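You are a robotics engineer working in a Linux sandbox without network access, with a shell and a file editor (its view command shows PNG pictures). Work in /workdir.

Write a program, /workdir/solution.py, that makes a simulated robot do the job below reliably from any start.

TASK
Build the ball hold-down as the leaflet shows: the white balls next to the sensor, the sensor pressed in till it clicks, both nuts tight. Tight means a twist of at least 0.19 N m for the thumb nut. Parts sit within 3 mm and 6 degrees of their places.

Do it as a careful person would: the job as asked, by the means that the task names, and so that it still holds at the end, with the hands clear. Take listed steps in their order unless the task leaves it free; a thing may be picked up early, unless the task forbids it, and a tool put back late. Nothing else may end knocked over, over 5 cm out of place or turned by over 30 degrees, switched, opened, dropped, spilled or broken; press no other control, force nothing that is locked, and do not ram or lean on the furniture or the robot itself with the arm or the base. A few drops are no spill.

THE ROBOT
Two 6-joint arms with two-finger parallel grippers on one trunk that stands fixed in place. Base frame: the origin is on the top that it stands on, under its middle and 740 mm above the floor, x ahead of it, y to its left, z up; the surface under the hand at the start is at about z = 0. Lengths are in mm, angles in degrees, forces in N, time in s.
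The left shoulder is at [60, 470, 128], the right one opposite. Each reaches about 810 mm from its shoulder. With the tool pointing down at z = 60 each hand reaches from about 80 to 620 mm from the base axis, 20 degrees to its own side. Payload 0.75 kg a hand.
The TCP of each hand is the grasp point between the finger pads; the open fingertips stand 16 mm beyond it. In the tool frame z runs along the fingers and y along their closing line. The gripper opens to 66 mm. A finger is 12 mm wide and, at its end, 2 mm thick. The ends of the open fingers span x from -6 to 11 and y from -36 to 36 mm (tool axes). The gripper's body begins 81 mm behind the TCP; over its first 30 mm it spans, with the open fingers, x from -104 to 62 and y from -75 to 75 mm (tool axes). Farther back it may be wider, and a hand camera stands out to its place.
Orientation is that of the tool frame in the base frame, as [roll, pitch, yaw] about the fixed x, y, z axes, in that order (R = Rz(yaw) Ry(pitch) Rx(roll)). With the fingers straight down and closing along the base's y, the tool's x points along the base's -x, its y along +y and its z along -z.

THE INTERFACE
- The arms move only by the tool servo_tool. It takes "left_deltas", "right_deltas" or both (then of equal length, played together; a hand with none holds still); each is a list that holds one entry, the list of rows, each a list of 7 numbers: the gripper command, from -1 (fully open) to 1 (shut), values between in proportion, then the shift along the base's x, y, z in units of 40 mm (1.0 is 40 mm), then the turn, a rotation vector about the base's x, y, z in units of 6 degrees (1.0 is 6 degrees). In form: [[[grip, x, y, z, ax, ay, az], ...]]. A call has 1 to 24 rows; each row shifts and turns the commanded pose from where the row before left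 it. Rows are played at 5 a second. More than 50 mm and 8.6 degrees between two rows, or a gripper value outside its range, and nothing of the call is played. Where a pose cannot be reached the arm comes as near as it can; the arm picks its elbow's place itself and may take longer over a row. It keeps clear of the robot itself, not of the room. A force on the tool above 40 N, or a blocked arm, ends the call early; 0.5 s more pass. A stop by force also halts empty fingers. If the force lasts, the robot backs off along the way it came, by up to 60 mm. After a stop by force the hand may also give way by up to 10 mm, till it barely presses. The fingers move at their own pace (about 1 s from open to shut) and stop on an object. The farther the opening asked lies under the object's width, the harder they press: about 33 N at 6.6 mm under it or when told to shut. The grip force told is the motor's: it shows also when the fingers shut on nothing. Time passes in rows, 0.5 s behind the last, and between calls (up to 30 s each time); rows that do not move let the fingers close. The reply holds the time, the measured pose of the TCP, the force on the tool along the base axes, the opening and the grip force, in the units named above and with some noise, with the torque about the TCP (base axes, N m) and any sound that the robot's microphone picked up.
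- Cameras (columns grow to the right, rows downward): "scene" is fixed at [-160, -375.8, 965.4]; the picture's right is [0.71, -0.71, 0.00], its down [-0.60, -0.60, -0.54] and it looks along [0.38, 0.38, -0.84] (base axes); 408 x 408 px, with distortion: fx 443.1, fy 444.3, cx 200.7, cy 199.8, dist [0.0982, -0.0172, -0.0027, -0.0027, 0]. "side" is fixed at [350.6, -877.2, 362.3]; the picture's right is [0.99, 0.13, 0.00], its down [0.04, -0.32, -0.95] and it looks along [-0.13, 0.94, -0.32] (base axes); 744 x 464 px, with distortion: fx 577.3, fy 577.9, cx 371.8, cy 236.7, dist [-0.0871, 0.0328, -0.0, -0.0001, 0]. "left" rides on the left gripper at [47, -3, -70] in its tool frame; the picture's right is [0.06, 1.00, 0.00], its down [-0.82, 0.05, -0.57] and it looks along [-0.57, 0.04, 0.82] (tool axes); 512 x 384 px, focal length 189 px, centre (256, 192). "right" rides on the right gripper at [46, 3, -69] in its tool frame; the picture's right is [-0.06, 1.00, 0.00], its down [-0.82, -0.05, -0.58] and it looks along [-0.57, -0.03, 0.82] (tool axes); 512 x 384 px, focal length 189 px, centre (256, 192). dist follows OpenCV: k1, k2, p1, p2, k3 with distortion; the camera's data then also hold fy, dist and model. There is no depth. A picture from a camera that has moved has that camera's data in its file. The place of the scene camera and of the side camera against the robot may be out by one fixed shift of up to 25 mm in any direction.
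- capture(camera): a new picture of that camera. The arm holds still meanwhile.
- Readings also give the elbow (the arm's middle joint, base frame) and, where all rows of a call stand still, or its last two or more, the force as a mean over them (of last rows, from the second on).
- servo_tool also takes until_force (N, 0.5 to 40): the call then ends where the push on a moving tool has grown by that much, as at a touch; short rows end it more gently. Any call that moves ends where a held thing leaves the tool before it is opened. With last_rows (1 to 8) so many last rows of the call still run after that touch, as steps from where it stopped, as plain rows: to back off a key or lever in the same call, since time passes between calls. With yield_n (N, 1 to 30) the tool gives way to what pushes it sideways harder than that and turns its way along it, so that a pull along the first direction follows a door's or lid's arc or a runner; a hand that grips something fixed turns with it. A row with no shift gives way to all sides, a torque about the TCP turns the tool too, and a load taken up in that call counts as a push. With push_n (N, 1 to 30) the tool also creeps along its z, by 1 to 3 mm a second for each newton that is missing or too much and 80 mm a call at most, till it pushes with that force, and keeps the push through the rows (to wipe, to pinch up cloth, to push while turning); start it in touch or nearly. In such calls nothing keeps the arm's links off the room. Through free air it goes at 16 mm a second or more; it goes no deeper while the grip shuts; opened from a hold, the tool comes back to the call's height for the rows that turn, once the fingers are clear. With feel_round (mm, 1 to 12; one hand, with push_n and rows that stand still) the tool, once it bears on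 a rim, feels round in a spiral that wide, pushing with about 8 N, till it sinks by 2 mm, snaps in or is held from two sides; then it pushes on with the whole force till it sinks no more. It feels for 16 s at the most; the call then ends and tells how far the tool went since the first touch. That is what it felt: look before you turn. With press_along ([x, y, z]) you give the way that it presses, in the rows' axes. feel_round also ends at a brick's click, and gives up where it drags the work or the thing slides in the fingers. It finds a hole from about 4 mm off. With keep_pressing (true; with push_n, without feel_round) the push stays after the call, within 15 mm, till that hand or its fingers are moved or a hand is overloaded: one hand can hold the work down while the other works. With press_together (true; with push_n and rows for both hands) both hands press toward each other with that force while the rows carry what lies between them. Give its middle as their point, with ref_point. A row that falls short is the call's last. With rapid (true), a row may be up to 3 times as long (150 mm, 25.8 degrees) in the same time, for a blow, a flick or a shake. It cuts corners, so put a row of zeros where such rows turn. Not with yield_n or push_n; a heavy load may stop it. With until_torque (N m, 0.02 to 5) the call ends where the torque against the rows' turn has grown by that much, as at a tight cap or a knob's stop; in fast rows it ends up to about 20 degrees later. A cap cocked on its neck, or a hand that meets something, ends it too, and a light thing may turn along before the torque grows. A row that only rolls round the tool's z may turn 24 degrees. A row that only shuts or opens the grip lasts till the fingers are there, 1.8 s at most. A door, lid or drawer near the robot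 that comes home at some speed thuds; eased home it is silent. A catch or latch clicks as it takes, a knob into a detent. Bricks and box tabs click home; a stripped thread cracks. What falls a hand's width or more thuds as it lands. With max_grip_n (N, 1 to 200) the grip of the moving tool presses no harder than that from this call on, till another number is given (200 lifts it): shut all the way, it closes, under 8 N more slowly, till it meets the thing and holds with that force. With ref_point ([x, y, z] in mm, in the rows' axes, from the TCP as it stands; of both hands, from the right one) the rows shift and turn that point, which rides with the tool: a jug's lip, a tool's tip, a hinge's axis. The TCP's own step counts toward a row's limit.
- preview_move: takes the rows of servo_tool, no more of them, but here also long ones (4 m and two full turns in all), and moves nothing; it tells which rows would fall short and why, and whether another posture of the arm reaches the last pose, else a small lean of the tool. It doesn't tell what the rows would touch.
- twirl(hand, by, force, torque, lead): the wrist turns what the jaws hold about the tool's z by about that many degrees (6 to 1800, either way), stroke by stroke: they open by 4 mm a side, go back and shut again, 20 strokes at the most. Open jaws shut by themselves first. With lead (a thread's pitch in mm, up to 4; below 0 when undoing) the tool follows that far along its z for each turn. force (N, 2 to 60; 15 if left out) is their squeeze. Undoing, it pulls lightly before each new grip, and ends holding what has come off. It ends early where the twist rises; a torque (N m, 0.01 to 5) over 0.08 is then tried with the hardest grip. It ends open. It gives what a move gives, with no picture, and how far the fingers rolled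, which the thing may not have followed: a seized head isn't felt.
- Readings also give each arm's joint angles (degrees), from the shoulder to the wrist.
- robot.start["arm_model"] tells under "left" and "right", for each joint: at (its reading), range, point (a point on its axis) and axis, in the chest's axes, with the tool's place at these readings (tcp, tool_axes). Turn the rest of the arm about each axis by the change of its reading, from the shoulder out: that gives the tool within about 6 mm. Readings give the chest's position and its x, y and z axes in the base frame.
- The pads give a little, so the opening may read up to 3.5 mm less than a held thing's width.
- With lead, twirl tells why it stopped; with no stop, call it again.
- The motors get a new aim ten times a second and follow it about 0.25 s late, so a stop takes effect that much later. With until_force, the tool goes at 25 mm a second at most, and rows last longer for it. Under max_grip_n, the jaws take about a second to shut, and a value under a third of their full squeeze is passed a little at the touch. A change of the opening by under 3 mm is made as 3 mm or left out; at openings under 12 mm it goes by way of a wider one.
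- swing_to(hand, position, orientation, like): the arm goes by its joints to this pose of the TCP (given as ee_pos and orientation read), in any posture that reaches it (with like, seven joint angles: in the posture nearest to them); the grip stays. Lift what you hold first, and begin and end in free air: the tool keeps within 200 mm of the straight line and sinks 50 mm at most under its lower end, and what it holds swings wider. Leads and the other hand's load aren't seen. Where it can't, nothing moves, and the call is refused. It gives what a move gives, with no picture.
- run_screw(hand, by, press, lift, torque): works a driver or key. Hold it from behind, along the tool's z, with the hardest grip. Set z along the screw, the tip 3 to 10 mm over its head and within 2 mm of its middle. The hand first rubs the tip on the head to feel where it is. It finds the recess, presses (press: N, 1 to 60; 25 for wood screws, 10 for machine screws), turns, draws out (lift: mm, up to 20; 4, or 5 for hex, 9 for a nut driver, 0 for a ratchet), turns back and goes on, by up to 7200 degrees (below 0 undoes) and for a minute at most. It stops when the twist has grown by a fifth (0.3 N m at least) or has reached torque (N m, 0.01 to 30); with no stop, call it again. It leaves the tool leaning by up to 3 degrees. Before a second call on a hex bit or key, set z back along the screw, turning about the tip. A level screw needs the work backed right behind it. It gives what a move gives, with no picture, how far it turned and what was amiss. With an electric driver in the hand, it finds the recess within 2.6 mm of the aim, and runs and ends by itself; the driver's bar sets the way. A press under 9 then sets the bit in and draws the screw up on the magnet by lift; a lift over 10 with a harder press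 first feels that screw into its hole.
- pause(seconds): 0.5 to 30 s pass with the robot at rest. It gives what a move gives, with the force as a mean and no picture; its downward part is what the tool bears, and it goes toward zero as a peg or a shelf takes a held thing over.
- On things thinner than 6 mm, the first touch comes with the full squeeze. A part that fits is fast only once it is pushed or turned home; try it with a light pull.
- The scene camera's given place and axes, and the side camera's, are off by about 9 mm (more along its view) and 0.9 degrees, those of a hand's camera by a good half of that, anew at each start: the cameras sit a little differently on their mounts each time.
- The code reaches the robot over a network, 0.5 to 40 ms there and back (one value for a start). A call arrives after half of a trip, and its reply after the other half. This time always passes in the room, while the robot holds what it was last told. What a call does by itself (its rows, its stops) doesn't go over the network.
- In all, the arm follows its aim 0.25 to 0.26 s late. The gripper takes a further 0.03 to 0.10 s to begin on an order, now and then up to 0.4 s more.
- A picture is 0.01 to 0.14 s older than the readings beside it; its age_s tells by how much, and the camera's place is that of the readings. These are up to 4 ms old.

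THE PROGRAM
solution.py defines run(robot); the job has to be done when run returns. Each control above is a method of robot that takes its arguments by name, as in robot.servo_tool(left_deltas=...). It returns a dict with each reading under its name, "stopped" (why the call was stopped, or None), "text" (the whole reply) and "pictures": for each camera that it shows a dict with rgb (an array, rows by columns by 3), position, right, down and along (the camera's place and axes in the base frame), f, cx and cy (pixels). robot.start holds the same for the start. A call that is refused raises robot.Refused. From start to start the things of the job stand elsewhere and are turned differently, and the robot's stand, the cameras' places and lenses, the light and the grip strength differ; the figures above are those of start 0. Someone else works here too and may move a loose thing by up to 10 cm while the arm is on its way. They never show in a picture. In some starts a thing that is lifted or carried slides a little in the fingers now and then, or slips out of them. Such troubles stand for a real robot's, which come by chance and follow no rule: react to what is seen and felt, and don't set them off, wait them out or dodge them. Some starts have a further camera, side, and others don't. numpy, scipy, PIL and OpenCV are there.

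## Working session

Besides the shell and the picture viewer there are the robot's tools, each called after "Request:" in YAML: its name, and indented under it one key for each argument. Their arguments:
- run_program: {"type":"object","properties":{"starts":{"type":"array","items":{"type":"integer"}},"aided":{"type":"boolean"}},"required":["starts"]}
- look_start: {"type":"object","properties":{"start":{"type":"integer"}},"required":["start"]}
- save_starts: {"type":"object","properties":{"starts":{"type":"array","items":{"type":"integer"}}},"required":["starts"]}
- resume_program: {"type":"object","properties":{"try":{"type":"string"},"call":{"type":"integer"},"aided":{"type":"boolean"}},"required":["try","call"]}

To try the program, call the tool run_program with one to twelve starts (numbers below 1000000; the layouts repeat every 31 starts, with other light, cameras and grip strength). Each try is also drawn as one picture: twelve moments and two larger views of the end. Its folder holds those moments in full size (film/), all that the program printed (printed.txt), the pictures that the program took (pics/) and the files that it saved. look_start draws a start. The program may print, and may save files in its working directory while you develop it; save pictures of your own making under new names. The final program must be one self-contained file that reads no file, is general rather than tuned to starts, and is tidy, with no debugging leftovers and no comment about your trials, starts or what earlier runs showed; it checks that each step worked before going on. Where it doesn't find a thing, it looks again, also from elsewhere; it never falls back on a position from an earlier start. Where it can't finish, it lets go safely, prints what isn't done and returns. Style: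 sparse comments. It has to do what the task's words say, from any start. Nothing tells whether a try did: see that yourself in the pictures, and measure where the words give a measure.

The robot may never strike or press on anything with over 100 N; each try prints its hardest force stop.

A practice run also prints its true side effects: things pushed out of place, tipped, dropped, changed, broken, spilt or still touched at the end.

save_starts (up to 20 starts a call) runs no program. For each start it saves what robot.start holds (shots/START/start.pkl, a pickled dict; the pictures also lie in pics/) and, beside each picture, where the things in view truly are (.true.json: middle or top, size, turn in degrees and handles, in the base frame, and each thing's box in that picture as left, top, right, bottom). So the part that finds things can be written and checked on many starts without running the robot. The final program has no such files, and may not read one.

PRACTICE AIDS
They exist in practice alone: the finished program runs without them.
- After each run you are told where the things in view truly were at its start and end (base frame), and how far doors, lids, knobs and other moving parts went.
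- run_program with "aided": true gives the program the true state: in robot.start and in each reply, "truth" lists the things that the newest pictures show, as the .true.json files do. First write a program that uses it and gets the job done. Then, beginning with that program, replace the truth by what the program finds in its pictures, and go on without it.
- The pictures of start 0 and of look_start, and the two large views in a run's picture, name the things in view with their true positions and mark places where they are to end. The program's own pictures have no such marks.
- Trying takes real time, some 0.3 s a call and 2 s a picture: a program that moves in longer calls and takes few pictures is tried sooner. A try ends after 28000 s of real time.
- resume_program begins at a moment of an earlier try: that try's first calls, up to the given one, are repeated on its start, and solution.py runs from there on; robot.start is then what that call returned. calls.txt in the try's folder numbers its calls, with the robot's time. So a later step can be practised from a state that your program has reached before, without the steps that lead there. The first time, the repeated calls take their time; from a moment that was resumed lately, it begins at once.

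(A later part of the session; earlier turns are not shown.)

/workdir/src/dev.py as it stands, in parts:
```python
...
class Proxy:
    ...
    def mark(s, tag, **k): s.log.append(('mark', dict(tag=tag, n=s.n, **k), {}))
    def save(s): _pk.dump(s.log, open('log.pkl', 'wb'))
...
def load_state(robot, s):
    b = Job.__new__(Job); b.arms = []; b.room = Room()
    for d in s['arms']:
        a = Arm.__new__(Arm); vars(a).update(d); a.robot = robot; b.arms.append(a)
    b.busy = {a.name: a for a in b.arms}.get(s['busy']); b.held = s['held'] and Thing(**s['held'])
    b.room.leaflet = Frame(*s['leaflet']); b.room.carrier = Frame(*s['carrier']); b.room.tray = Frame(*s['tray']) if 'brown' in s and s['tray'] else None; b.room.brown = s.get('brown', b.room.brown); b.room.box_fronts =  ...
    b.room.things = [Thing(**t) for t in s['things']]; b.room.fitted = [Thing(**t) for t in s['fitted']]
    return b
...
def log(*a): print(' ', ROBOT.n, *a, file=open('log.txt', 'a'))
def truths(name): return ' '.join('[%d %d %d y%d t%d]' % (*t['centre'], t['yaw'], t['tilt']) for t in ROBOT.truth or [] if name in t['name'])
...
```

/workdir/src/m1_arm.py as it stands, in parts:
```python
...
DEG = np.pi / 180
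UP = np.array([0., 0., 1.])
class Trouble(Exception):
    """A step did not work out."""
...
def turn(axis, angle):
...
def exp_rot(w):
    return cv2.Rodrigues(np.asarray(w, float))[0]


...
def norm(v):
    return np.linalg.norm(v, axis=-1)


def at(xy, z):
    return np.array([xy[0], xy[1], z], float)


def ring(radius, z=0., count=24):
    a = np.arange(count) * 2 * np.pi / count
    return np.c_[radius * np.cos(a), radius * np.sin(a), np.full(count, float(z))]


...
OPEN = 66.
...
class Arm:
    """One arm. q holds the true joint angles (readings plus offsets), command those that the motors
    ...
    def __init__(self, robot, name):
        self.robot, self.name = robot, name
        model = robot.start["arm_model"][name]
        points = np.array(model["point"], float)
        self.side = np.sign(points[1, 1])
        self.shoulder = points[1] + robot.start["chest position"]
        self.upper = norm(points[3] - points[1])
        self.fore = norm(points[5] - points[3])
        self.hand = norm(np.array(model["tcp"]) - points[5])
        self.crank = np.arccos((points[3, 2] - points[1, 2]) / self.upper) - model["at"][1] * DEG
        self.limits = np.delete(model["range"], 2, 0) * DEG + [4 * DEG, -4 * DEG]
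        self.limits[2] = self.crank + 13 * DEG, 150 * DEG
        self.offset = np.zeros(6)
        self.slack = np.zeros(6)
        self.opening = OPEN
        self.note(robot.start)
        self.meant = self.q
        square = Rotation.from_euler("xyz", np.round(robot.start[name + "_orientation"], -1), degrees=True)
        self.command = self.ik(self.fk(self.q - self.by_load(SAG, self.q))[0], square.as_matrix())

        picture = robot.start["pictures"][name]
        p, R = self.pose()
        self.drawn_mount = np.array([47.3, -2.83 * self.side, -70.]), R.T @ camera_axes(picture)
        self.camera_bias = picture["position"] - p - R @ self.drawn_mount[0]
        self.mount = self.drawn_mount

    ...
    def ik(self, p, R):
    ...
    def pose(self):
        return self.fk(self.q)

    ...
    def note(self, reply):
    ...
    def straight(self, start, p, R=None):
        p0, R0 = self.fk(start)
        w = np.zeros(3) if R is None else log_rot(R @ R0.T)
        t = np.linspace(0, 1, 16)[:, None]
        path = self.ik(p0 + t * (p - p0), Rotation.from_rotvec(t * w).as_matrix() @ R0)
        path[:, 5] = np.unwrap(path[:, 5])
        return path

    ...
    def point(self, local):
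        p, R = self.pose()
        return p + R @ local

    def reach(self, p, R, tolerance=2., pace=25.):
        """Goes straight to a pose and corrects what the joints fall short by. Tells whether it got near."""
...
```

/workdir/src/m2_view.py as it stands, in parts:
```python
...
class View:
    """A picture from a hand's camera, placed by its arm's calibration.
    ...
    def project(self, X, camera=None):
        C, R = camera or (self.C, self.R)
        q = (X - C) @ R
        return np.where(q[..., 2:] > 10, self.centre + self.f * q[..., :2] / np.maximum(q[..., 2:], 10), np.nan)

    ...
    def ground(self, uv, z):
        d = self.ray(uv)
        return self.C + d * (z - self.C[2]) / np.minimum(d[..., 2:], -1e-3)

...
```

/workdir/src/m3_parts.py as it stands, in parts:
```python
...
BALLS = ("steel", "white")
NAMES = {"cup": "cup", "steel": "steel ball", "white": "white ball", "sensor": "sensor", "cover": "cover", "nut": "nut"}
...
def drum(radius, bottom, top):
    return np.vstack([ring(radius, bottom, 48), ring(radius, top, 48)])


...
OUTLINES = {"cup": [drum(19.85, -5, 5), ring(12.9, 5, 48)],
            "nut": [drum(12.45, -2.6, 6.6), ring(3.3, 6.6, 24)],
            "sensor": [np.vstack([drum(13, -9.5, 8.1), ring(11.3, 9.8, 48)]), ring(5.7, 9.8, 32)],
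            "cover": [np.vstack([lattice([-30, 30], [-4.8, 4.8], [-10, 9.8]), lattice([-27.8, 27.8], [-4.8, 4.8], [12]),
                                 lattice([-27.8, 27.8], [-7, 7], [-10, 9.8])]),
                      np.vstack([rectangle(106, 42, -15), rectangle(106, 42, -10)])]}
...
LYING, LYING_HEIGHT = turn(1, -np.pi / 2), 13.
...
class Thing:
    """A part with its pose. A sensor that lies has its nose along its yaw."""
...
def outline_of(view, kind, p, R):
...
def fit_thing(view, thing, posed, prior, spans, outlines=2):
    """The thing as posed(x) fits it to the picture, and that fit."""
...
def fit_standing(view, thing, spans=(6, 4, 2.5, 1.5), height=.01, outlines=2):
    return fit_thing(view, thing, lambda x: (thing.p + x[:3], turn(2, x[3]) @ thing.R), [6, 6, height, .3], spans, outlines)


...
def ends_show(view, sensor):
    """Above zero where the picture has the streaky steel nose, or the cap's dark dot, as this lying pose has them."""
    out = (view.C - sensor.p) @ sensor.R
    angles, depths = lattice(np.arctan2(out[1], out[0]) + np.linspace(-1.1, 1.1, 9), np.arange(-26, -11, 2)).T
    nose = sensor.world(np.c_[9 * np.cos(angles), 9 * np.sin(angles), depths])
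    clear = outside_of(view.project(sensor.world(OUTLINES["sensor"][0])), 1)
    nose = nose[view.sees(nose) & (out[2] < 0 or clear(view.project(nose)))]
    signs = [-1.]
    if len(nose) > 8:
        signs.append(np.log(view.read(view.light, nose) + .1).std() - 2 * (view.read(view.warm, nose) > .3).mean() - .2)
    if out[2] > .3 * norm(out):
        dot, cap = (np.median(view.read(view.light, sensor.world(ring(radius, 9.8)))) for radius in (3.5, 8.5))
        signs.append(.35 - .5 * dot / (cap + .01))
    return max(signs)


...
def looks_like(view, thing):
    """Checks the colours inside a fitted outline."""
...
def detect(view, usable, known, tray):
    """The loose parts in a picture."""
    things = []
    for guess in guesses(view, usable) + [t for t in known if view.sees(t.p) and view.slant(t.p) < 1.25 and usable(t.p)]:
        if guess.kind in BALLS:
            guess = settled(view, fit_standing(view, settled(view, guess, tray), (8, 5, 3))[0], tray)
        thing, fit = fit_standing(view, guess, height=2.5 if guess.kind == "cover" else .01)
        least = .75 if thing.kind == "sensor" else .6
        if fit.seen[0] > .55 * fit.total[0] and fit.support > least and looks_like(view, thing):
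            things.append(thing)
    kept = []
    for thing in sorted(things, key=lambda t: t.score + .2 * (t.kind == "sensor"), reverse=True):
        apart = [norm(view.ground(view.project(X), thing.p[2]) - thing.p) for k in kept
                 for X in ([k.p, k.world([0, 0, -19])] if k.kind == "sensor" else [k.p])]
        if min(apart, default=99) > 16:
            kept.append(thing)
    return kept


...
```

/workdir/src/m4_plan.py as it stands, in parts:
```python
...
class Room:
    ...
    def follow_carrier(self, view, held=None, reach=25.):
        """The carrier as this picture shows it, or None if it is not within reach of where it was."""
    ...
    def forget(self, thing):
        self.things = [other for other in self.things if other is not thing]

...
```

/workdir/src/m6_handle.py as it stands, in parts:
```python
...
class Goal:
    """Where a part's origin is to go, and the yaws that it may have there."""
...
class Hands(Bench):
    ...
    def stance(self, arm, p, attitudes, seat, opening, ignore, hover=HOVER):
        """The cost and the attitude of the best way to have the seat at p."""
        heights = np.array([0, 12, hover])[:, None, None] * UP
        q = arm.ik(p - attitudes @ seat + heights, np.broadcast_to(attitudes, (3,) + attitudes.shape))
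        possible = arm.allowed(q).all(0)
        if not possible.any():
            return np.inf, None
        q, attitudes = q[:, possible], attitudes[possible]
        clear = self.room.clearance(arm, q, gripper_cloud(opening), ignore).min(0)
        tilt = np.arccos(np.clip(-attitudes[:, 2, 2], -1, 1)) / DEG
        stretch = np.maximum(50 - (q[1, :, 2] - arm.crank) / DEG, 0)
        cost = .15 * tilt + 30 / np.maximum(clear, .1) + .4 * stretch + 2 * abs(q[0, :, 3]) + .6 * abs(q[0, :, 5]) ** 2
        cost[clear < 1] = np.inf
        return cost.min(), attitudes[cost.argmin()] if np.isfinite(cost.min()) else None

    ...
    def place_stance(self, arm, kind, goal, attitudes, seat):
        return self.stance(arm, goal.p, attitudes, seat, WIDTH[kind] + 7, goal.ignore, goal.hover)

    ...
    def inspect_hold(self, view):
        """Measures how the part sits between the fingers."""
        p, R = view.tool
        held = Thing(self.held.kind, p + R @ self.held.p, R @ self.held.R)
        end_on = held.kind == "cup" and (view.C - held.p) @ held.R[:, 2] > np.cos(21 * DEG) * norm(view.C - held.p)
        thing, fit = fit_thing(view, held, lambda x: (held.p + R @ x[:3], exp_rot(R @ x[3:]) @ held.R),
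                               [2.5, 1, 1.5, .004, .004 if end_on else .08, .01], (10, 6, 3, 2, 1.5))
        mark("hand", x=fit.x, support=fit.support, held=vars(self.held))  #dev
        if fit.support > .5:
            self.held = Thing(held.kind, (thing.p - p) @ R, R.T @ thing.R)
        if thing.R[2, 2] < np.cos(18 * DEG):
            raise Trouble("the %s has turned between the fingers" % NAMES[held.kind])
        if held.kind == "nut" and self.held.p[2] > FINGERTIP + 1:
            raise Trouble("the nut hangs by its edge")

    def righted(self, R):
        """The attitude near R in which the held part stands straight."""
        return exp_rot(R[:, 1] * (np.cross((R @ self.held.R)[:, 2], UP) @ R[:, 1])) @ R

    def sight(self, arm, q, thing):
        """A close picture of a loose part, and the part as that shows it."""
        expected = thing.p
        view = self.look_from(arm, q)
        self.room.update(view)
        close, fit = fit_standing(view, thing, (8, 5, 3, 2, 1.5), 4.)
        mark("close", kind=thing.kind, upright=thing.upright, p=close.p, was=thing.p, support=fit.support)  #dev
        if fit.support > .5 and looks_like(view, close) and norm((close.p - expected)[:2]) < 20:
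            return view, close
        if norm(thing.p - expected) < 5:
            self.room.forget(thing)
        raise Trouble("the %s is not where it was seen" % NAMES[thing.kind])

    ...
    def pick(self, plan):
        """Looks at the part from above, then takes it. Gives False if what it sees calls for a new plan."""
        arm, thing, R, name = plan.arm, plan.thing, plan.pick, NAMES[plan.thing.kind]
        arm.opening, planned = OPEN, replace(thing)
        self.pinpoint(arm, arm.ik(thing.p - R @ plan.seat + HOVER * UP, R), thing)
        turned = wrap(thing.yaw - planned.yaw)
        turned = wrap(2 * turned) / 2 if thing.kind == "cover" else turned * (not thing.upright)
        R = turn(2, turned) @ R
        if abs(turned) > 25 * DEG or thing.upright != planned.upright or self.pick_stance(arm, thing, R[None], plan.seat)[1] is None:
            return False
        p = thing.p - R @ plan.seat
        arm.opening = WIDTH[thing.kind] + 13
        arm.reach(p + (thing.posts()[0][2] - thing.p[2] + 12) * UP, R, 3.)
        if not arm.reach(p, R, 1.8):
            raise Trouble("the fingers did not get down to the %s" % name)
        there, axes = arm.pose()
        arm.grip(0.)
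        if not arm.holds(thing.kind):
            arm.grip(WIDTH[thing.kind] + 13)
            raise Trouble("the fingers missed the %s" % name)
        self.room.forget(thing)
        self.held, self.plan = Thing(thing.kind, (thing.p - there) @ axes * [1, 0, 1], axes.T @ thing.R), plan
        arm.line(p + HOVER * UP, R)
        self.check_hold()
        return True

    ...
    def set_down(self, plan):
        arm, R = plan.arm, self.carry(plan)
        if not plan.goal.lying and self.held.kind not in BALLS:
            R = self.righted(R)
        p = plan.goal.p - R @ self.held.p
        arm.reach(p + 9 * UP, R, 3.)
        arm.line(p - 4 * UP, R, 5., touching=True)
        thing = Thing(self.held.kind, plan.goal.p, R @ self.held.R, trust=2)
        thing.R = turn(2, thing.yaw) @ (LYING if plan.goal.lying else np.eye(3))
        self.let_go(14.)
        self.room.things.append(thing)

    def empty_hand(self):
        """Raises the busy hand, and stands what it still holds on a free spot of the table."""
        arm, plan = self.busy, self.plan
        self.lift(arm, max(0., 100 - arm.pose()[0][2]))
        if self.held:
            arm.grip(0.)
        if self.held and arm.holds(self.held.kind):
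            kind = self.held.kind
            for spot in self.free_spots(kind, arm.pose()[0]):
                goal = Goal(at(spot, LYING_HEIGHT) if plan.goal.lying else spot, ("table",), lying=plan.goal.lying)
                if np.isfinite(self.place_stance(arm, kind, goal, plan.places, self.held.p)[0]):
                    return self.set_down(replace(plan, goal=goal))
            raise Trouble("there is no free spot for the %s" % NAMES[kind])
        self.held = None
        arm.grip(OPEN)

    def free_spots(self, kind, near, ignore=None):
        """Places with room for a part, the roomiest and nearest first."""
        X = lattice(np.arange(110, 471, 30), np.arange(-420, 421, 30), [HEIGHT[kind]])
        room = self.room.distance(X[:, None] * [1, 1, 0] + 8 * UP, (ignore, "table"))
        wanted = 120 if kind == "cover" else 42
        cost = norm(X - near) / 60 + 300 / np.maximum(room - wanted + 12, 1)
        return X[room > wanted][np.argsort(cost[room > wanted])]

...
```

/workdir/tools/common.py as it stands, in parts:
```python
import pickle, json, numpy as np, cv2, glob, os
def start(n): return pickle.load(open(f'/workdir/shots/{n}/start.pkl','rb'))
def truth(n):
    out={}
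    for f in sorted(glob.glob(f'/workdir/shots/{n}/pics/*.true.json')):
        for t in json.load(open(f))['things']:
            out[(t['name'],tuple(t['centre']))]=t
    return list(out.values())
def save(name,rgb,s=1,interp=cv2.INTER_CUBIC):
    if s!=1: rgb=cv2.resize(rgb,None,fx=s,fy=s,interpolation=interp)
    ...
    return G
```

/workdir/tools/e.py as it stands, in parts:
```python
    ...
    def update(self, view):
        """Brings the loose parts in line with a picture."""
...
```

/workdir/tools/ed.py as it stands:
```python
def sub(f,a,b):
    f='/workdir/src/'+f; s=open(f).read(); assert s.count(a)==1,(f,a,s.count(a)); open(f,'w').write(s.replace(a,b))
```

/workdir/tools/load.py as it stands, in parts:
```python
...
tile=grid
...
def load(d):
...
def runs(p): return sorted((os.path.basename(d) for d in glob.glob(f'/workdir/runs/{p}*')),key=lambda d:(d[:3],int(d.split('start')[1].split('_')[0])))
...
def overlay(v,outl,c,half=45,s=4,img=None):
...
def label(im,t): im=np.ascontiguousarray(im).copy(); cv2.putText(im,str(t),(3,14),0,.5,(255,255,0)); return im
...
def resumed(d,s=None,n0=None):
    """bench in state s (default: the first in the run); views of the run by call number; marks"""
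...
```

```bash
cd /workdir/tools; cat > nk2.py <<'E'
from load import *
rows=[]
for d in runs('036')+runs('037'):
    b=resumed(d)
    F=[m for m in b.marks if m['tag']=='fetched' and m['kind']=='nut']
    for m,nx in zip(F,[x['n'] for x in F[1:]]+[9999]):
        if d=='037_start51' and m['n']>330: continue
        H=[x for x in b.marks if x['tag']=='hand' and m['n']<x['n']<nx]
        for i,h in enumerate(H):
            v=b.V[h['n']]; st=load_state(None,m['state']); room=st.room; held=Thing(**h['held']); first=Thing(**H[0]['held'])
            car=room.follow_carrier(v,held)
            p,R=v.tool; prior=p+R@first.p; fit=p+R@(held.p+h['x'][:3])
            dz=[]; tl=[]
            for n in range(h['n']-2,h['n']+2):
                nm,k,rep=b.replies[n]
                if nm=='servo_tool' and rep.get('truth') and n>=m['n']:
                    a=v.arm; a.note(rep); P=a.point(first.p); tt=min([t for t in rep['truth'] if 'nut' in t['name']],key=lambda t:norm(np.array(t['centre'])-P),default=None)
                    if tt and norm(np.array(tt['centre'])-P)<12 and (n>=h['n']-1 or i==0): dz.append(tt['centre'][2]-P[2]); tl.append(tt['tilt'])
            if not dz or car is None: continue
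            true_rel=np.mean(dz)+(car.p[2]-26); tilt=np.arccos(-R[2,2])/DEG
            if abs(true_rel)>6: continue
            rows.append(dict(d=d,n=h['n'],i=i,tilt=tilt,true=true_rel,first=H[0]['held'],held=h['held'],ttilt=np.mean(tl),view=v))
            Rf=exp_rot(R@h['x'][3:])@R@held.R
            if len(H)>2: print(d[1:3]+d[9:].rjust(3),h['n'],'tilt %3.0f'%tilt,'true over prior %4.1f fit over prior %4.1f  err %4.1f'%(true_rel,(fit-prior)[2],(fit-prior)[2]-true_rel),'true tilt',tl,'fit tilt %.0f'%(np.arccos(Rf[2,2])/DEG),'sup %.2f'%h['support'])
for r in rows: r['view']=dict(vars(r['view']),arm=None,truth=None)
pickle.dump(rows,open('/workdir/v/nk2.pkl','wb'))
E
python nk2.py; cat ../v/plan0.txt
```

```text
36  2 303 tilt   0 true over prior -1.9 fit over prior -3.2  err -1.3 true tilt [1, 1, 2] fit tilt 2 sup 0.90
36  2 310 tilt   0 true over prior -1.6 fit over prior -3.1  err -1.5 true tilt [0, 3] fit tilt 2 sup 0.87
36  2 318 tilt   0 true over prior -2.0 fit over prior -2.8  err -0.8 true tilt [1, 2] fit tilt 2 sup 0.89
36  2 324 tilt   1 true over prior -0.3 fit over prior -1.4  err -1.1 true tilt [2, 4] fit tilt 6 sup 0.87
36  5 362 tilt  20 true over prior  1.9 fit over prior  3.0  err  1.1 true tilt [0, 0, 1] fit tilt 1 sup 0.78
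36  5 369 tilt  20 true over prior  2.4 fit over prior  4.0  err  1.6 true tilt [2, 0] fit tilt 2 sup 0.87
36  5 376 tilt  20 true over prior  2.1 fit over prior  4.4  err  2.4 true tilt [2, 0] fit tilt 3 sup 0.84
36  5 384 tilt  20 true over prior  2.1 fit over prior  4.4  err  2.3 true tilt [2, 1] fit tilt 3 sup 0.82
36  5 395 tilt  20 true over prior  2.6 fit over prior  5.2  err  2.7 true tilt [6, 1] fit tilt 6 sup 0.86
36  5 401 tilt  20 true over prior  2.7 fit over prior  6.1  err  3.4 true tilt [9, 1] fit tilt 10 sup 0.78
36  6 334 tilt  20 true over prior  0.8 fit over prior  1.7  err  0.8 true tilt [0, 2] fit tilt 2 sup 0.79
36  6 349 tilt  20 true over prior  0.5 fit over prior  2.3  err  1.8 true tilt [1, 2] fit tilt 2 sup 0.73
36  6 360 tilt  20 true over prior  0.6 fit over prior  2.2  err  1.6 true tilt [0, 2] fit tilt 2 sup 0.81
37 39 379 tilt  20 true over prior -0.4 fit over prior  0.3  err  0.7 true tilt [1, 1, 1] fit tilt 2 sup 0.84
37 39 386 tilt  20 true over prior -0.4 fit over prior  0.3  err  0.7 true tilt [1, 1] fit tilt 2 sup 0.82
37 39 392 tilt  20 true over prior -0.8 fit over prior  0.7  err  1.5 true tilt [2, 1] fit tilt 3 sup 0.82
37 41 335 tilt  19 true over prior -0.3 fit over prior  1.6  err  1.9 true tilt [0, 1, 1] fit tilt 2 sup 0.93
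37 41 342 tilt  20 true over prior -0.6 fit over prior  1.7  err  2.3 true tilt [0, 1] fit tilt 1 sup 0.89
37 41 347 tilt  20 true over prior -0.3 fit over prior  2.3  err  2.6 true tilt [0, 1] fit tilt 2 sup 0.89
37 41 353 tilt  20 true over prior -0.4 fit over prior  2.0  err  2.4 true tilt [1, 1] fit tilt 2 sup 0.87
37 41 358 tilt  20 true over prior -0.6 fit over prior  1.8  err  2.3 true tilt [1, 1] fit tilt 2 sup 0.87
37 41 369 tilt  20 true over prior  0.1 fit over prior  2.3  err  2.2 true tilt [2, 1] fit tilt 4 sup 0.80
37 43 382 tilt  20 true over prior  1.7 fit over prior  2.9  err  1.2 true tilt [1, 0, 1] fit tilt 1 sup 0.87
37 43 388 tilt  20 true over prior  1.4 fit over prior  3.2  err  1.8 true tilt [0, 1] fit tilt 0 sup 0.87
37 43 397 tilt  20 true over prior  2.1 fit over prior  4.2  err  2.1 true tilt [7, 1] fit tilt 7 sup 0.81
37 43 403 tilt  21 true over prior  2.4 fit over prior  4.6  err  2.2 true tilt [8, 1] fit tilt 8 sup 0.78
37 43 408 tilt  20 true over prior  2.3 fit over prior  4.7  err  2.4 true tilt [9, 1] fit tilt 9 sup 0.93
37 43 414 tilt  20 true over prior  2.3 fit over prior  4.6  err  2.4 true tilt [9, 0] fit tilt 10 sup 0.87
37 44 333 tilt  10 true over prior  1.2 fit over prior  0.7  err -0.5 true tilt [0, 0, 1] fit tilt 1 sup 1.00
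37 44 345 tilt  10 true over prior  1.4 fit over prior  0.9  err -0.5 true tilt [1, 1] fit tilt 1 sup 0.93
37 44 357 tilt  10 true over prior  1.4 fit over prior  1.3  err -0.1 true tilt [1, 1] fit tilt 0 sup 0.93
```

```bash
cd /workdir/tools; cat > nk3.py <<'E'
from load import *
rows=pickle.load(open('/workdir/v/nk2.pkl','rb'))
for r in rows:
    v=View.__new__(View); vars(v).update(r['view']); r['v']=v
def run_(r,prior=[2.5,1,1.5,.004,.08,.01]):
    v=r['v']; p,R=v.tool; f=Thing(**r['first']); h=Thing(**r['held']); held=Thing('nut',p+R@f.p,R@h.R)
    thing,fit=fit_thing(v,held,lambda x:(held.p+R@x[:3],exp_rot(R@x[3:])@held.R),prior,(10,6,3,2,1.5))
    return thing,(thing.p-held.p)[2]-r['true'],fit.support
if __name__=='__main__':
    ims=[]
    for r in [r for r in rows if r['i']==0][::3][:12]:
        t,e,s=run_(r); v=r['v']
        ims.append(label(overlay(v,outline_of(v,'nut',t.p,t.R),t.p,40,4),'%s t%.0f e%.1f'%(r['d'][-7:],r['tilt'],e)))
    save('a.png',tile(ims,4))
    for rad,lo,hi,col in [(12.45,-2.6,6.6,0),(12.45,-3,7,0),(12.45,-3,7,1),(12.6,-3,7,0),(12.45,-3.6,7,0),(12.3,-3.6,7.4,0),(12.2,-4,7.4,0),(12.8,-3,7,0)]:
        OUTLINES['nut'][0]=np.vstack([drum(rad,lo,hi)]+[ring(8,-7,24)]*col); OUTLINES['nut'][1]=ring(3.3,hi,24)
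        E=np.array([(r['tilt'],*run_(r)[1:]) for r in rows if r['i']<2])
        print(rad,lo,hi,col,*['| %5.2f sd %.2f sup %.2f'%(E[s,1].mean(),E[s,1].std(),E[s,2].mean()) for s in (E[:,0]<6,E[:,0]>15)])
E
python nk3.py; cat ../v/plan0.txt
```

```text
12.45 -2.6 6.6 0 | -0.29 sd 1.02 sup 0.90 |  1.31 sd 0.63 sup 0.85
12.45 -3 7 0 | -1.36 sd 1.04 sup 0.90 | -0.60 sd 0.64 sup 0.86
12.45 -3 7 1 | -1.36 sd 1.04 sup 0.90 | -0.60 sd 0.64 sup 0.86
12.6 -3 7 0 | -2.15 sd 1.05 sup 0.90 | -1.09 sd 0.67 sup 0.87
12.45 -3.6 7 0 | -1.83 sd 1.07 sup 0.90 | -1.68 sd 0.66 sup 0.86
12.3 -3.6 7.4 0 | -1.68 sd 1.09 sup 0.90 | -2.19 sd 0.69 sup 0.84
12.2 -4 7.4 0 | -1.40 sd 1.12 sup 0.90 | -2.50 sd 0.75 sup 0.84
12.8 -3 7 0 | -3.22 sd 1.06 sup 0.89 | -1.71 sd 0.71 sup 0.88
```

View /workdir/v/a.png

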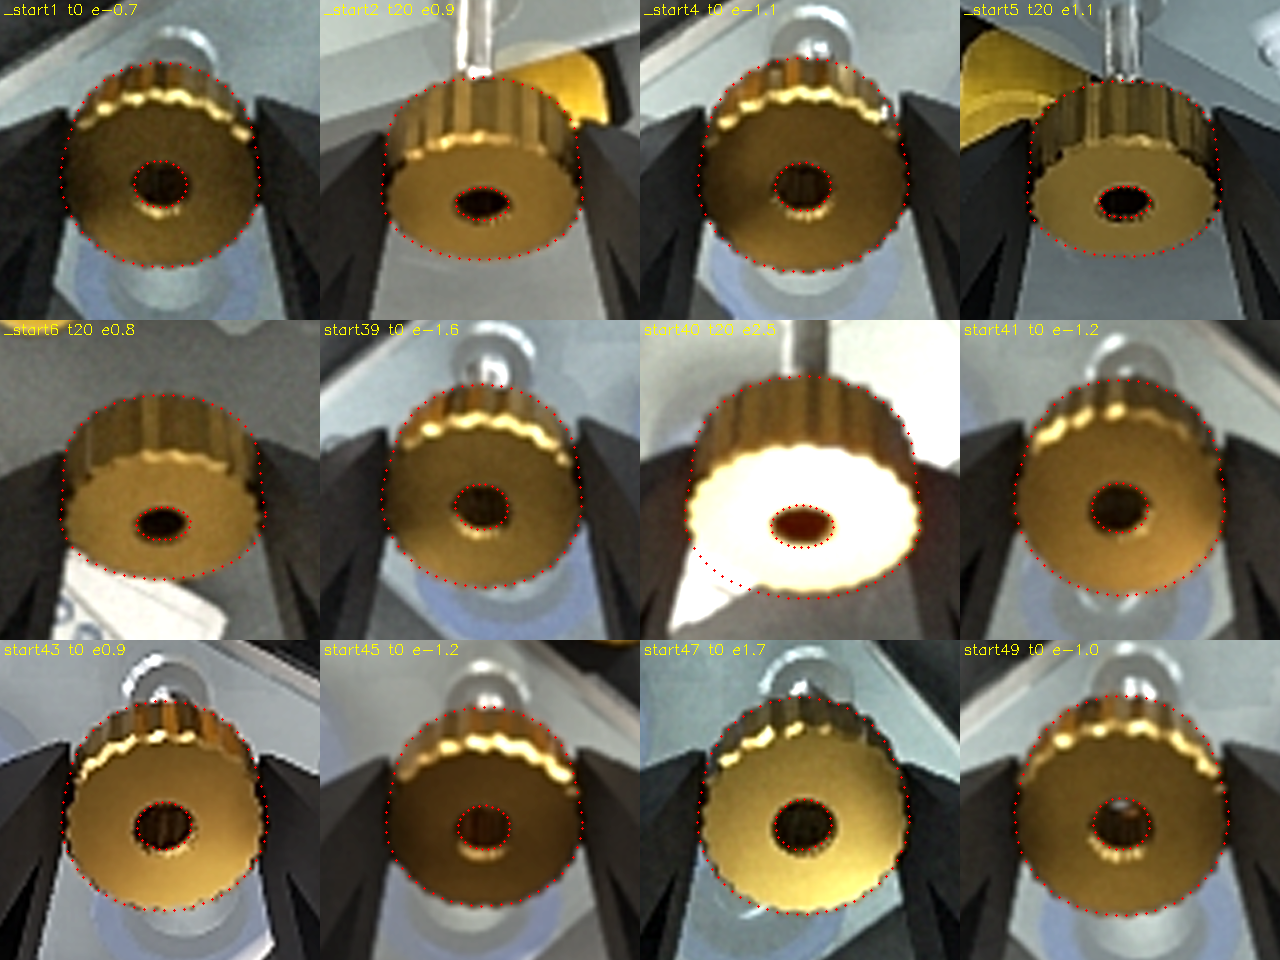

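```bash
cd /workdir/tools; cat ../v/plan0.txt; cat > hs.py <<'E'
from load import *
import collections
S=collections.defaultdict(list)
for d in runs('036')+runs('037'):
    L=pickle.load(open(f'/workdir/runs/{d}/log.pkl','rb'))
    for n,k,_ in L:
        if n=='mark' and k['tag']=='hand': S[k['held']['kind']].append((k['support'],d,k['n'],k['x']))
for kind,s in S.items():
    print(kind,len(s),np.percentile([x[0] for x in s],[0,2,5,10,50]))
    for x in sorted(s,key=lambda x:x[0])[:7]: print('    low %.2f'%x[0],x[1],x[2],x[3][:3].round(1),(x[3][3:]/DEG).round())
    for x in sorted(s,key=lambda x:-norm(x[3][:3]))[:4]: print('    far %.2f'%x[0],x[1],x[2],x[3][:3].round(1),(x[3][3:]/DEG).round())
E
python hs.py
```

```text
cup 132 [0.41 0.48 0.68 0.76 0.87]
    low 0.41 037_start42 142 [-4.  -0.3  3.9] [-0.  0.  0.]
    low 0.46 037_start42 138 [-4.2 -0.3  4.1] [-0.  0. -0.]
    low 0.46 037_start42 134 [-3.7 -0.3  3.7] [-0.  0. -0.]
    low 0.49 037_start42 129 [-3.2 -0.3  3.4] [-0.  0. -0.]
    low 0.54 037_start49 184 [ 4.4 -0.5 -5.3] [-0. -4.  0.]
    low 0.54 037_start49 188 [-0.8  0.1  1.5] [-0. -3.  1.]
    low 0.66 037_start49 192 [-5.1  0.5  5. ] [ 0.  2. -1.]
    far 0.66 037_start49 192 [-5.1  0.5  5. ] [ 0.  2. -1.]
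    far 0.54 037_start49 184 [ 4.4 -0.5 -5.3] [-0. -4.  0.]
    far 0.46 037_start42 138 [-4.2 -0.3  4.1] [-0.  0. -0.]
    far 0.41 037_start42 142 [-4.  -0.3  3.9] [-0.  0.  0.]
sensor 21 [0.83 0.88 0.94 0.96 0.99]
    low 0.83 037_start50 275 [ 0.9 -0.5 -1.9] [ 0. -2.  0.]
    low 0.94 037_start51 267 [ 0.8 -0.1 -2.7] [-0. -1. -0.]
    low 0.96 037_start48 314 [0.2 0.1 0.5] [0. 0. 0.]
    low 0.97 036_start7 284 [ 1.4 -1.  -2.4] [ 0. -1. -0.]
    low 0.97 037_start44 264 [-0.8  0.5  1.2] [ 0.  0. -0.]
    low 0.97 037_start40 265 [-0.2 -0.1  0.2] [-0.  0.  0.]
    low 0.97 037_start47 264 [-0.3 -0.1 -0.1] [-0. -0. -0.]
    far 1.00 036_start2 260 [-0.9  0.3  4.3] [-0. -0.  1.]
    far 0.97 037_start49 332 [ 1.6 -2.2 -3.2] [-0. -1.  0.]
    far 0.98 036_start5 302 [ 1.1 -0.2 -3.9] [ 0. -2. -0.]
    far 1.00 037_start43 316 [ 0.9  0.1 -2.9] [ 0. -2.  0.]
cover 18 [0.85 0.87 0.9  0.92 0.96]
    low 0.85 037_start51 290 [-0.1  0.9  0.7] [-1. -0. -1.]
    low 0.91 036_start7 316 [-1.5 -0.2  1. ] [0. 0. 0.]
    low 0.92 037_start39 334 [2.2 0.1 4.9] [0. 0. 0.]
    low 0.92 037_start44 288 [-1.1 -0.   1.5] [-0. -0.  0.]
    low 0.93 037_start40 285 [-0.8 -0.   2.6] [-0.  0.  0.]
    low 0.93 036_start2 285 [-0.4 -0.4  0.2] [-0. -0. -0.]
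    low 0.94 037_start50 294 [0.1 0.1 0.3] [0. 0. 0.]
    far 0.92 037_start39 334 [2.2 0.1 4.9] [0. 0. 0.]
    far 1.00 037_start43 333 [-1.7  0.2  2.9] [ 0.  0. -0.]
    far 0.93 037_start40 285 [-0.8 -0.   2.6] [-0.  0.  0.]
    far 0.99 037_start48 372 [ 0.4  0.6 -2.3] [ 1.  0. -0.]
nut 85 [0.42 0.46 0.48 0.55 0.84]
    low 0.42 037_start51 394 [-1.1 -3.1  2.3] [-0. 15.  0.]
    low 0.46 037_start51 423 [-1.5  0.4  2.3] [-0.  4.  0.]
    low 0.46 037_start51 444 [-0.8 -0.   1.3] [-0. -2.  0.]
    low 0.46 037_start51 525 [ 4.3 -0.8 -7. ] [ 0. 11. -0.]
    low 0.48 037_start51 584 [ 3.2 -0.5 -5.2] [-0.  8.  0.]
    low 0.48 037_start51 554 [ 4.4 -0.6 -7.2] [ 0. 10. -0.]
    low 0.50 037_start51 451 [-1.6 -0.1  2.9] [ 0. -3. -0.]
    far 0.90 037_start49 383 [-3.3 -2.2 12.2] [ 0. -0.  0.]
    far 0.72 037_start49 423 [-4.4 -2.1  8.3] [-0.  2. -0.]
    far 0.53 037_start51 484 [ 4.8 -0.7 -8.2] [ 0. 12. -0.]
    far 0.48 037_start51 554 [ 4.4 -0.6 -7.2] [ 0. 10. -0.]
```

```bash
cd /workdir/tools; pgrep -af plan.py; cat ../v/plan0.txt; grep -h "TROUBLE" ../runs/03[4-7]_*/log.txt | cut -c1-150 | grep -v "not where it was seen" | head -60
```

```text
  202 TROUBLE the steel ball is not seen in its place left [297.   98.8 103.7] 32.4 None
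  212 TROUBLE the steel ball cannot be brought to its place left [235.7 137.2 121.5] 66.0 None
  222 TROUBLE the steel ball cannot be brought to its place left [234.8 137.7 121.6] 66.0 None
  232 TROUBLE the steel ball cannot be brought to its place left [235.7 137.4 120.6] 66.0 None
  284 TROUBLE the cover is not seen in its place left [280.5  -7.6  97.5] 26.5 None
  345 TROUBLE no cover is in sight left [571.3 474.6 167.8] 66.0 None
  395 TROUBLE no cover is in sight right [ 236.4 -480.9  167.8] 66.0 None
  445 TROUBLE no cover is in sight left [564.7 484.1 168.7] 66.0 None
  53 TROUBLE the fingers did not get down to the cup right [177.7  85.2  32. ] 53.0 None
  239 TROUBLE the fingers did not get down to the sensor right [ 403.8 -351.4   64.3] 38.9 None
  463 TROUBLE the nut is not seen on its stud left [292.6 116.3  66.7] 36.0 None
  472 TROUBLE the nut is not seen on its stud left [312.3 116.8  88.8] 36.0 None
  481 TROUBLE the nut is not seen on its stud left [313.9 108.2  85.3] 36.0 None
  506 TROUBLE the nut is not seen on its stud left [303.2  83.   68.6] 36.0 None
  391 TROUBLE the nut does not go onto the stud left [404.6   5.8  79.9] 24.9 None
  466 TROUBLE the nut does not go onto the stud left [404.3   6.6  80.1] 24.9 None
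  542 TROUBLE the nut does not go onto the stud left [401.6   6.5  78.4] 24.9 None
  629 TROUBLE the nut does not go onto the stud left [404.    7.1  78.7] 24.6 None
  647 TROUBLE the left arm was stopped on its way left [391.7  40.8 143.7] 0.0 stopped in row 8 (left hand): the held thing left the tool; the command
  677 TROUBLE the nut has turned between the fingers left [402.6   8.3  90. ] 24.4 None
  710 TROUBLE the nut has turned between the fingers left [404.5   8.   88.2] 24.4 None
  741 TROUBLE the nut has turned between the fingers left [401.3   6.9  87.6] 24.4 None
  757 TROUBLE the fingers did not get down to the nut left [331.  197.4  22.7] 38.9 None
  786 TROUBLE the nut has turned between the fingers left [402.5   7.2  86.6] 24.4 None
  819 TROUBLE the nut has turned between the fingers left [404.3  10.7  87.1] 24.4 None
  116 TROUBLE the left arm was stopped on its way left [264.2  90.5 112.3] 0.0 stopped in row 11 (left hand): the held thing left the tool; the comman
  325 TROUBLE no sensor is in sight left [241.6 480.1 168.2] 65.8 None
  377 TROUBLE no sensor is in sight right [ 567.9 -479.8  166.6] 66.0 None
  429 TROUBLE no sensor is in sight left [237.4 477.4 168.4] 65.8 None
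  108 TROUBLE the left arm was stopped on its way left [331.6 103.6 145.5] 0.0 stopped in row 13 (left hand): the held thing left the tool; the comman
  151 TROUBLE the cup does not go in left [372.7 -19.7  46.7] 38.6 None
  410 TROUBLE the nut does not go onto the stud right [401.4  13.   79.1] 24.9 None
  368 TROUBLE the nut is not seen in its place right [397.5  -5.3  98.6] 37.6 None
  117 TROUBLE the left arm was stopped on its way left [209.7  56.8  91.8] 0.0 stopped in row 7 (left hand): the held thing left the tool; the command
  321 TROUBLE the fingers missed the nut left [447.1 -60.5  30.2] 39.0 None
  338 TROUBLE the fingers missed the nut left [446.2 -61.7  33. ] 39.0 None
  352 TROUBLE the fingers missed the nut left [446.6 -59.8  28. ] 39.0 None
  368 TROUBLE the fingers missed the nut left [447.  -58.2  29.6] 39.0 None
  382 TROUBLE the fingers missed the nut left [440.4 -59.7  29.7] 39.0 None
  373 TROUBLE the nut does not go onto the stud right [288.3 134.8  81.9] 24.8 None
  144 TROUBLE the cup does not go in left [236.7  83.7  49.6] 38.5 None
  312 TROUBLE the fingers did not get down to the sensor right [ 593.  -391.4   86.8] 38.1 stopped in row 5 (right hand): the force on the tool passed
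  325 TROUBLE the fingers did not get down to the sensor right [ 579.5 -382.7   50. ] 37.7 stopped in row 2 (right hand): the force on the tool passed
  339 TROUBLE the fingers did not get down to the sensor right [ 579.7 -382.6   49.8] 37.7 stopped in row 2 (right hand): the force on the tool passed
  351 TROUBLE the fingers did not get down to the sensor right [ 579.8 -382.8   50. ] 37.7 stopped in row 2 (right hand): the force on the tool passed
  363 TROUBLE the fingers did not get down to the sensor right [ 579.3 -384.1   49.8] 38.1 stopped in row 2 (right hand): the force on the tool passed
  375 TROUBLE the fingers did not get down to the sensor right [ 579.7 -382.8   50.3] 37.7 stopped in row 2 (right hand): the force on the tool passed
  387 TROUBLE the fingers did not get down to the sensor right [ 579.1 -382.9   49.1] 37.7 stopped in row 2 (right hand): the force on the tool passed
  399 TROUBLE the fingers did not get down to the sensor right [ 579.6 -383.1   49.5] 37.7 stopped in row 2 (right hand): the force on the tool passed
  411 TROUBLE the fingers did not get down to the sensor right [ 579.7 -383.1   48.8] 37.7 stopped in row 2 (right hand): the force on the tool passed
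  422 TROUBLE the nut does not go onto the stud right [363.8  93.2  79.8] 24.6 None
  383 TROUBLE the nut hangs by its edge right [324.  -86.2  91.2] 24.5 None
  423 TROUBLE the nut hangs by its edge right [315.1  90.5  89.2] 24.8 None
  331 TROUBLE the nut is not in the hand right [452.4 -60.9  70.6] 0.0 stopped in row 4 (right hand): the held thing left the tool; the commanded pose
  358 TROUBLE the nut has turned between the fingers right [118.2 -83.6  86.5] 24.4 None
  394 TROUBLE the nut has turned between the fingers right [112.3 -81.3  82.8] 24.6 None
  456 TROUBLE the nut does not go onto the stud left [111.9 -88.3  79.2] 24.4 None
  484 TROUBLE the nut has turned between the fingers left [112.  -94.9  84.5] 24.3 None
  525 TROUBLE the nut has turned between the fingers left [113.6 -93.6  85.6] 24.8 None
  554 TROUBLE the nut has turned between the fingers left [113.6 -93.4  86.4] 24.8 None
```

```bash
cd /workdir/tools; cat det2.py; cat > e.py <<'E'
from ed import sub
sub('m3_parts.py','"nut": [drum(12.45, -2.6, 6.6), ring(3.3, 6.6, 24)]','"nut": [drum(12.22, -3, 7), ring(3.3, 7, 24)]')
sub('m3_parts.py',"> .3).mean() - .2)","> .3).mean() - .14)")
sub('m6_handle.py','''        thing, fit = fit_thing(view, held, lambda x: (held.p + R @ x[:3], exp_rot(R @ x[3:]) @ held.R),
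                               [2.5, 1, 1.5, .004, .004 if end_on else .08, .01], (10, 6, 3, 2, 1.5))
        mark("hand", x=fit.x, support=fit.support, held=vars(self.held))  #dev
        if fit.support > .5:
            self.held = Thing(held.kind, (thing.p - p) @ R, R.T @ thing.R)
        if thing.R[2, 2] < np.cos(18 * DEG):
            raise Trouble("the %s has turned between the fingers" % NAMES[held.kind])
''','''
        def refit(slide, pivot, play):
            start = Thing(held.kind, held.p + slide * R[:, 2], exp_rot(pivot * DEG * R[:, 1]) @ held.R)
            return fit_thing(view, start, lambda x: (start.p + R @ x[:3], exp_rot(R @ x[3:]) @ start.R),
                             [2.5, 1, 1.5, .004, play, .01], (10, 6, 3, 2, 1.5))

        thing, fit = refit(0, 0, .004 if end_on else .08)
        mark("hand", x=fit.x, support=fit.support, held=vars(self.held))  #dev
        if fit.support < .65:
            thing, fit = max((refit(*start, .08) for start in product((0, 6), (0, -20, 20, -40, 40))),
                             key=lambda found: found[0].score)
            log("refit", fit.support, (thing.p - held.p) @ R, np.arccos(thing.R[2, 2]) / DEG, truths(held.kind))  #dev
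        if fit.support < .6:
            raise Trouble("the %s is not seen between the fingers" % NAMES[held.kind])
        self.held = Thing(held.kind, (thing.p - p) @ R, R.T @ thing.R)
        if thing.R[2, 2] < np.cos(18 * DEG):
            raise Trouble("the %s has turned between the fingers" % NAMES[held.kind])
''')
sub('m6_handle.py','''    def righted(self, R):
        """The attitude near R in which the held part stands straight."""
        return exp_rot(R[:, 1] * (np.cross((R @ self.held.R)[:, 2], UP) @ R[:, 1])) @ R
''','''    def righted(self, R, share=1.):
        """The attitude near R in which the held part stands straight, or that share of the way there."""
        axis = R @ self.held.R[:, 2]
        return R @ turn(1, share * np.arctan2((np.cross(axis, UP) * R[..., 1]).sum(-1), axis[..., 2]))
''')
sub('m6_handle.py','''        if not plan.goal.lying and self.held.kind not in BALLS:
            R = self.righted(R)
''','')
sub('m6_handle.py','''            for spot in self.free_spots(kind, arm.pose()[0]):
                goal = Goal(at(spot, LYING_HEIGHT) if plan.goal.lying else spot, ("table",), lying=plan.goal.lying)
                if np.isfinite(self.place_stance(arm, kind, goal, plan.places, self.held.p)[0]):
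                    return self.set_down(replace(plan, goal=goal))
''','''            shares = [0.] if plan.goal.lying or kind in BALLS else [1., .6, .3]
            for share, spot in product(shares, self.free_spots(kind, arm.pose()[0])[:25]):
                goal = Goal(at(spot, LYING_HEIGHT) if plan.goal.lying else spot, ("table",), lying=plan.goal.lying)
                places = self.righted(plan.places, share)
                if np.isfinite(self.place_stance(arm, kind, goal, places, self.held.p)[0]):
                    return self.set_down(replace(plan, goal=goal, places=places))
''')
sub('m1_arm.py','''        self.opening = OPEN
        self.note(robot.start)
''','''        self.opening = OPEN
        self.mishaps = []
        self.note(robot.start)
''')
sub('dev.py',"a = Arm.__new__(Arm); vars(a)","a = Arm.__new__(Arm); a.mishaps = []; vars(a)")
sub('m6_handle.py','''        cost[clear < 1] = np.inf
''','''        cost += sum(10 * (abs(q[0] - bad).max(-1) < 15 * DEG) for bad in arm.mishaps)
        cost[clear < 1] = np.inf
''')
sub('m6_handle.py','''        if not arm.reach(p, R, 1.8):
            raise''','''        arm.mishaps.append(arm.ik(p, R))
        if not arm.reach(p, R, 1.8):
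            raise''')
sub('m6_handle.py','''        self.room.forget(thing)
        self.held, self.plan =''','''        arm.mishaps.pop()
        self.room.forget(thing)
        self.held, self.plan =''')
E
python e.py; cat > hs2.py <<'E'
from load import *
log=lambda *a:print('    ',*a); truths=lambda k:''
for d,ns in (('037_start42',(129,134,138,142)),('037_start49',(184,188,192)),('037_start51',(394,423,525))):
    b=resumed(d)
    for m in b.marks:
        if m['tag']=='hand' and m['n'] in ns:
            b.held=Thing(**m['held']); v=b.V[m['n']]; print(d,m['n'],[(t['centre'],t['tilt']) for t in v.truth if b.held.kind in t['name'] and t['centre'][2]>40 and norm(t['centre']-v.tool[0])<40])
            try: b.inspect_hold(v)
            except Trouble as e: print('    ',e)
E
python hs2.py; cat ../v/plan0.txt
```

```text
from load import *
import collections,sys
NM={'ball cup':'cup','steel ball':'steel','nylon ball':'white','thumb nut':'nut','ball cover':'cover'}
st=collections.defaultdict(lambda:[0,0,0]); miss=[];fp=[]; why=collections.Counter()
def crop(v,c,txt):
    h=max(int(30*v.f/norm(c-v.C)),8); im=cv2.resize(overlay(v,[],c,h,3),(126,126)); cv2.putText(im,txt,(0,9),0,.36,(255,0,0)); return im
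for d in sum((runs(p) for p in sys.argv[1].split(',')),[]):
    b=resumed(d); room=b.room
    for k,v in list(b.V.items())[:int(sys.argv[2])]:
        tr=[(NM[t['name']],np.array(t['centre'],float)) for t in v.truth if t['name'] in NM]
        if v.width<60: continue
        us=room.open_table(v); room.follow_tray(v); th=detect(v,us,[],room.tray); used=set()
        for i,(kind,c) in enumerate(tr):
            m=[(norm((v.ground(v.project(x.p),c[2]+(6 if kind=='cup' else 0))-c)[:2]),j) for j,x in enumerate(th) if x.kind==kind]; e,j=min(m,default=(99,0))
            if e<14: used.add(j); st[kind][0]+=1
            elif v.sees(c+ring(18 if kind!='cover' else 32)).all() and v.slant(c)<1.1 and us(c):
                st[kind][1]+=1
                g=[x for x in guesses(v,us) if x.kind==kind and norm((v.ground(v.project(x.p),c[2])-c)[:2])<16]
                t,f=fit_standing(v,Thing(kind,v.ground(v.project(g[0].p),c[2]) if g and kind in BALLS else g[0].p if g else c+6*UP*(kind=='cup'),np.eye(3)))
                w='G'*(not g)+'S'*bool(f.support<=.6)+'L'*(not looks_like(v,t)); why[kind,w]+=1
                miss.append(crop(v,c,f'{kind[:2]}{d[9:]}/{k} {w} {f.support:.1f}'))
        for j,x in enumerate(th):
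            if j not in used:
                if x.kind=='sensor' and x.p[1]<-200: st['sensor'][0]+=1
                else: st[x.kind][2]+=1; fp.append(crop(v,x.p,f'{x.kind[:2]}{d[9:]}/{k}'))
print(dict(st),why)
save('a.png',tile(miss[:75]+[np.zeros((126,126,3),np.uint8)]*(-len(miss[:75])%15+0)+fp[:45],15))
037_start42 129 [([231.0, 89.0, 52.0], 34)]Traceback (most recent call last):
  File "/workdir/tools/hs2.py", line 8, in <module>
    try: b.inspect_hold(v)
         ~~~~~~~~~~~~~~^^^
  File "<string>", line 1337, in inspect_hold
  File "<string>", line 38, in truths
NameError: name 'ROBOT' is not defined
```

```bash
cd /workdir/tools; cat >> load.py <<'E'
truths=lambda *a:''
def verbose():
    global log; log=lambda *a:print('    ',*a)
E
sed -i "s/^log=lambda.*/verbose()/" hs2.py; python hs2.py; cat ../v/plan0.txt; python det2.py 037 60
```

```text
037_start42 129 [([231.0, 89.0, 52.0], 34)]
     refit 0.9166666666666666 [-1.68 -0.32  1.66] 31.834436115861735 
     the cup has turned between the fingers
037_start42 134 [([229.0, 88.0, 53.0], 36)]
     refit 0.8181818181818182 [-1.74 -0.31  1.54] 34.45708096459839 
     the cup has turned between the fingers
037_start42 138 [([230.0, 87.0, 54.0], 39)]
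     refit 0.8461538461538461 [-1.73 -0.31  1.4 ] 37.01574678475492 
     the cup has turned between the fingers
037_start42 142 [([230.0, 87.0, 54.0], 40)]
     refit 0.9 [-1.55 -0.25  1.17] 37.98399399708329 
     the cup has turned between the fingers
037_start49 184 [([347.0, -51.0, 51.0], 0)]
     refit 0.7102803738317757 [-1.66 -0.03  1.61] 0.5273303684286633 
037_start49 188 [([352.0, -55.0, 49.0], 1)]
     refit 0.6422018348623854 [-6.02  0.56  6.78] 1.817233872607267 
037_start49 192 [([351.0, -54.0, 52.0], 4)]
037_start51 394 [([109.0, -81.0, 70.0], 144)]
     refit 0.7321428571428571 [-0.2  -0.48  4.3 ] 64.18783708277978 
     the nut has turned between the fingers
037_start51 423 [([110.0, -96.0, 73.0], 161)]
     refit 0.6779661016949152 [-1.55  0.15  5.79] 79.25323944373574 
     the nut has turned between the fingers
037_start51 525 [([110.0, -95.0, 72.0], 166)]
     refit 0.5833333333333334 [-3.2   0.17  6.13] 11.748013704504071 
     the nut is not seen between the fingers
{'steel': [406, 7, 5], 'white': [231, 5, 0], 'nut': [230, 9, 0], 'sensor': [35, 0, 0], 'cup': [613, 8, 0], 'cover': [29, 0, 0]} Counter({('nut', 'S'): 9, ('cup', 'S'): 8, ('white', 'L'): 5, ('steel', 'S'): 4, ('steel', ''): 2, ('steel', 'L'): 1})
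```

```bash
cd /workdir/tools; cat > e.py <<'E'
from ed import sub
sub('m3_parts.py','''        thing, fit = fit_standing(view, guess, height=2.5 if guess.kind == "cover" else .01)
        least = .75 if thing.kind == "sensor" else .6
        if fit.seen[0] > .55 * fit.total[0] and fit.support > least and looks_like(view, thing):
            things.append(thing)
''','''        thing, fit = fit_standing(view, guess, height=.01 if guess.kind in BALLS else 2.)
        least = .75 if thing.kind == "sensor" else .6
        if fit.seen[0] > .55 * fit.total[0] and fit.support > least and looks_like(view, thing):
            things.append(replace(thing, p=view.ground(view.project(thing.p), guess.p[2])))
''')
E
python e.py;  python det2.py 037 60; cat ../v/plan0.txt
```

```text
{'steel': [406, 7, 5], 'white': [231, 5, 0], 'nut': [243, 0, 0], 'sensor': [35, 0, 0], 'cup': [615, 5, 0], 'cover': [29, 0, 0]} Counter({('white', 'L'): 5, ('cup', 'S'): 4, ('steel', 'S'): 4, ('steel', ''): 2, ('cup', ''): 1, ('steel', 'L'): 1})
0 0 6 6s the cup cannot be brought to its place [] leaflet (array([530., -36.,   0.]), 0)
1 0 6 7s the cup cannot be brought to its place [] leaflet (array([438., -84.,   0.]), 0)
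2 0 6 7s the cup cannot be brought to its place [] leaflet (array([466., -84.,   0.]), 0)
3 0 6 6s the cup cannot be brought to its place [] leaflet (array([438., -48.,   0.]), 2)
4 0 6 7s the cup cannot be brought to its place [] leaflet (array([498., -24.,   0.]), -2)
5 0 6 6s the cup cannot be brought to its place [] leaflet (array([530., -64.,   0.]), -4)
6 0 6 6s the cup cannot be brought to its place [] leaflet (array([538., -24.,   0.]), 0)
7 0 6 7s the cup cannot be brought to its place [] leaflet (array([522., -16.,   0.]), -6)
8 0 6 6s the cup cannot be brought to its place [] leaflet (array([482.,  36.,   0.]), -10)
9 0 6 7s the cup cannot be brought to its place [] leaflet (array([514., -16.,   0.]), 6)
10 0 6 7s the cup cannot be brought to its place [] leaflet (array([514.,  36.,   0.]), -8)
11 0 6 9s the cup cannot be brought to its place [] leaflet (array([466., -24.,   0.]), -4)
12 0 6 5s the cup cannot be brought to its place [] leaflet (array([494.,   8.,   0.]), 0)
13 0 6 7s the cup cannot be brought to its place [] leaflet (array([470., -44.,   0.]), 10)
14 0 6 7s the cup cannot be brought to its place [] leaflet (array([534.,  40.,   0.]), 2)
15 0 6 7s the cup cannot be brought to its place [] leaflet (array([530.,  36.,   0.]), -8)
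16 0 6 6s the cup cannot be brought to its place [] leaflet (array([490., -28.,   0.]), -10)
17 0 6 7s the cup cannot be brought to its place [] leaflet (array([510., -84.,   0.]), 0)
18 0 6 7s the cup cannot be brought to its place [] leaflet (array([522., -24.,   0.]), 0)
19 0 6 9s the cup cannot be brought to its place [] leaflet (array([462., -24.,   0.]), 0)
20 0 6 8s the cup cannot be brought to its place [] leaflet (array([510., -20.,   0.]), 4)
21 0 6 11s the cup cannot be brought to its place [] leaflet (array([538., -76.,   0.]), 8)
24 0 6 11s the cup cannot be brought to its place [] leaflet (array([454., 104.,   0.]), -6)
25 0 6 9s the cup cannot be brought to its place [] leaflet (array([446., -80.,   0.]), 0)
26 0 6 7s the cup cannot be brought to its place [] leaflet (array([514., -68.,   0.]), 0)
27 0 6 12s the cup cannot be brought to its place [] leaflet (array([534.,  20.,   0.]), 0)
29 0 6 9s the cup cannot be brought to its place [] leaflet (array([ 466., -148.,    0.]), 0)
```

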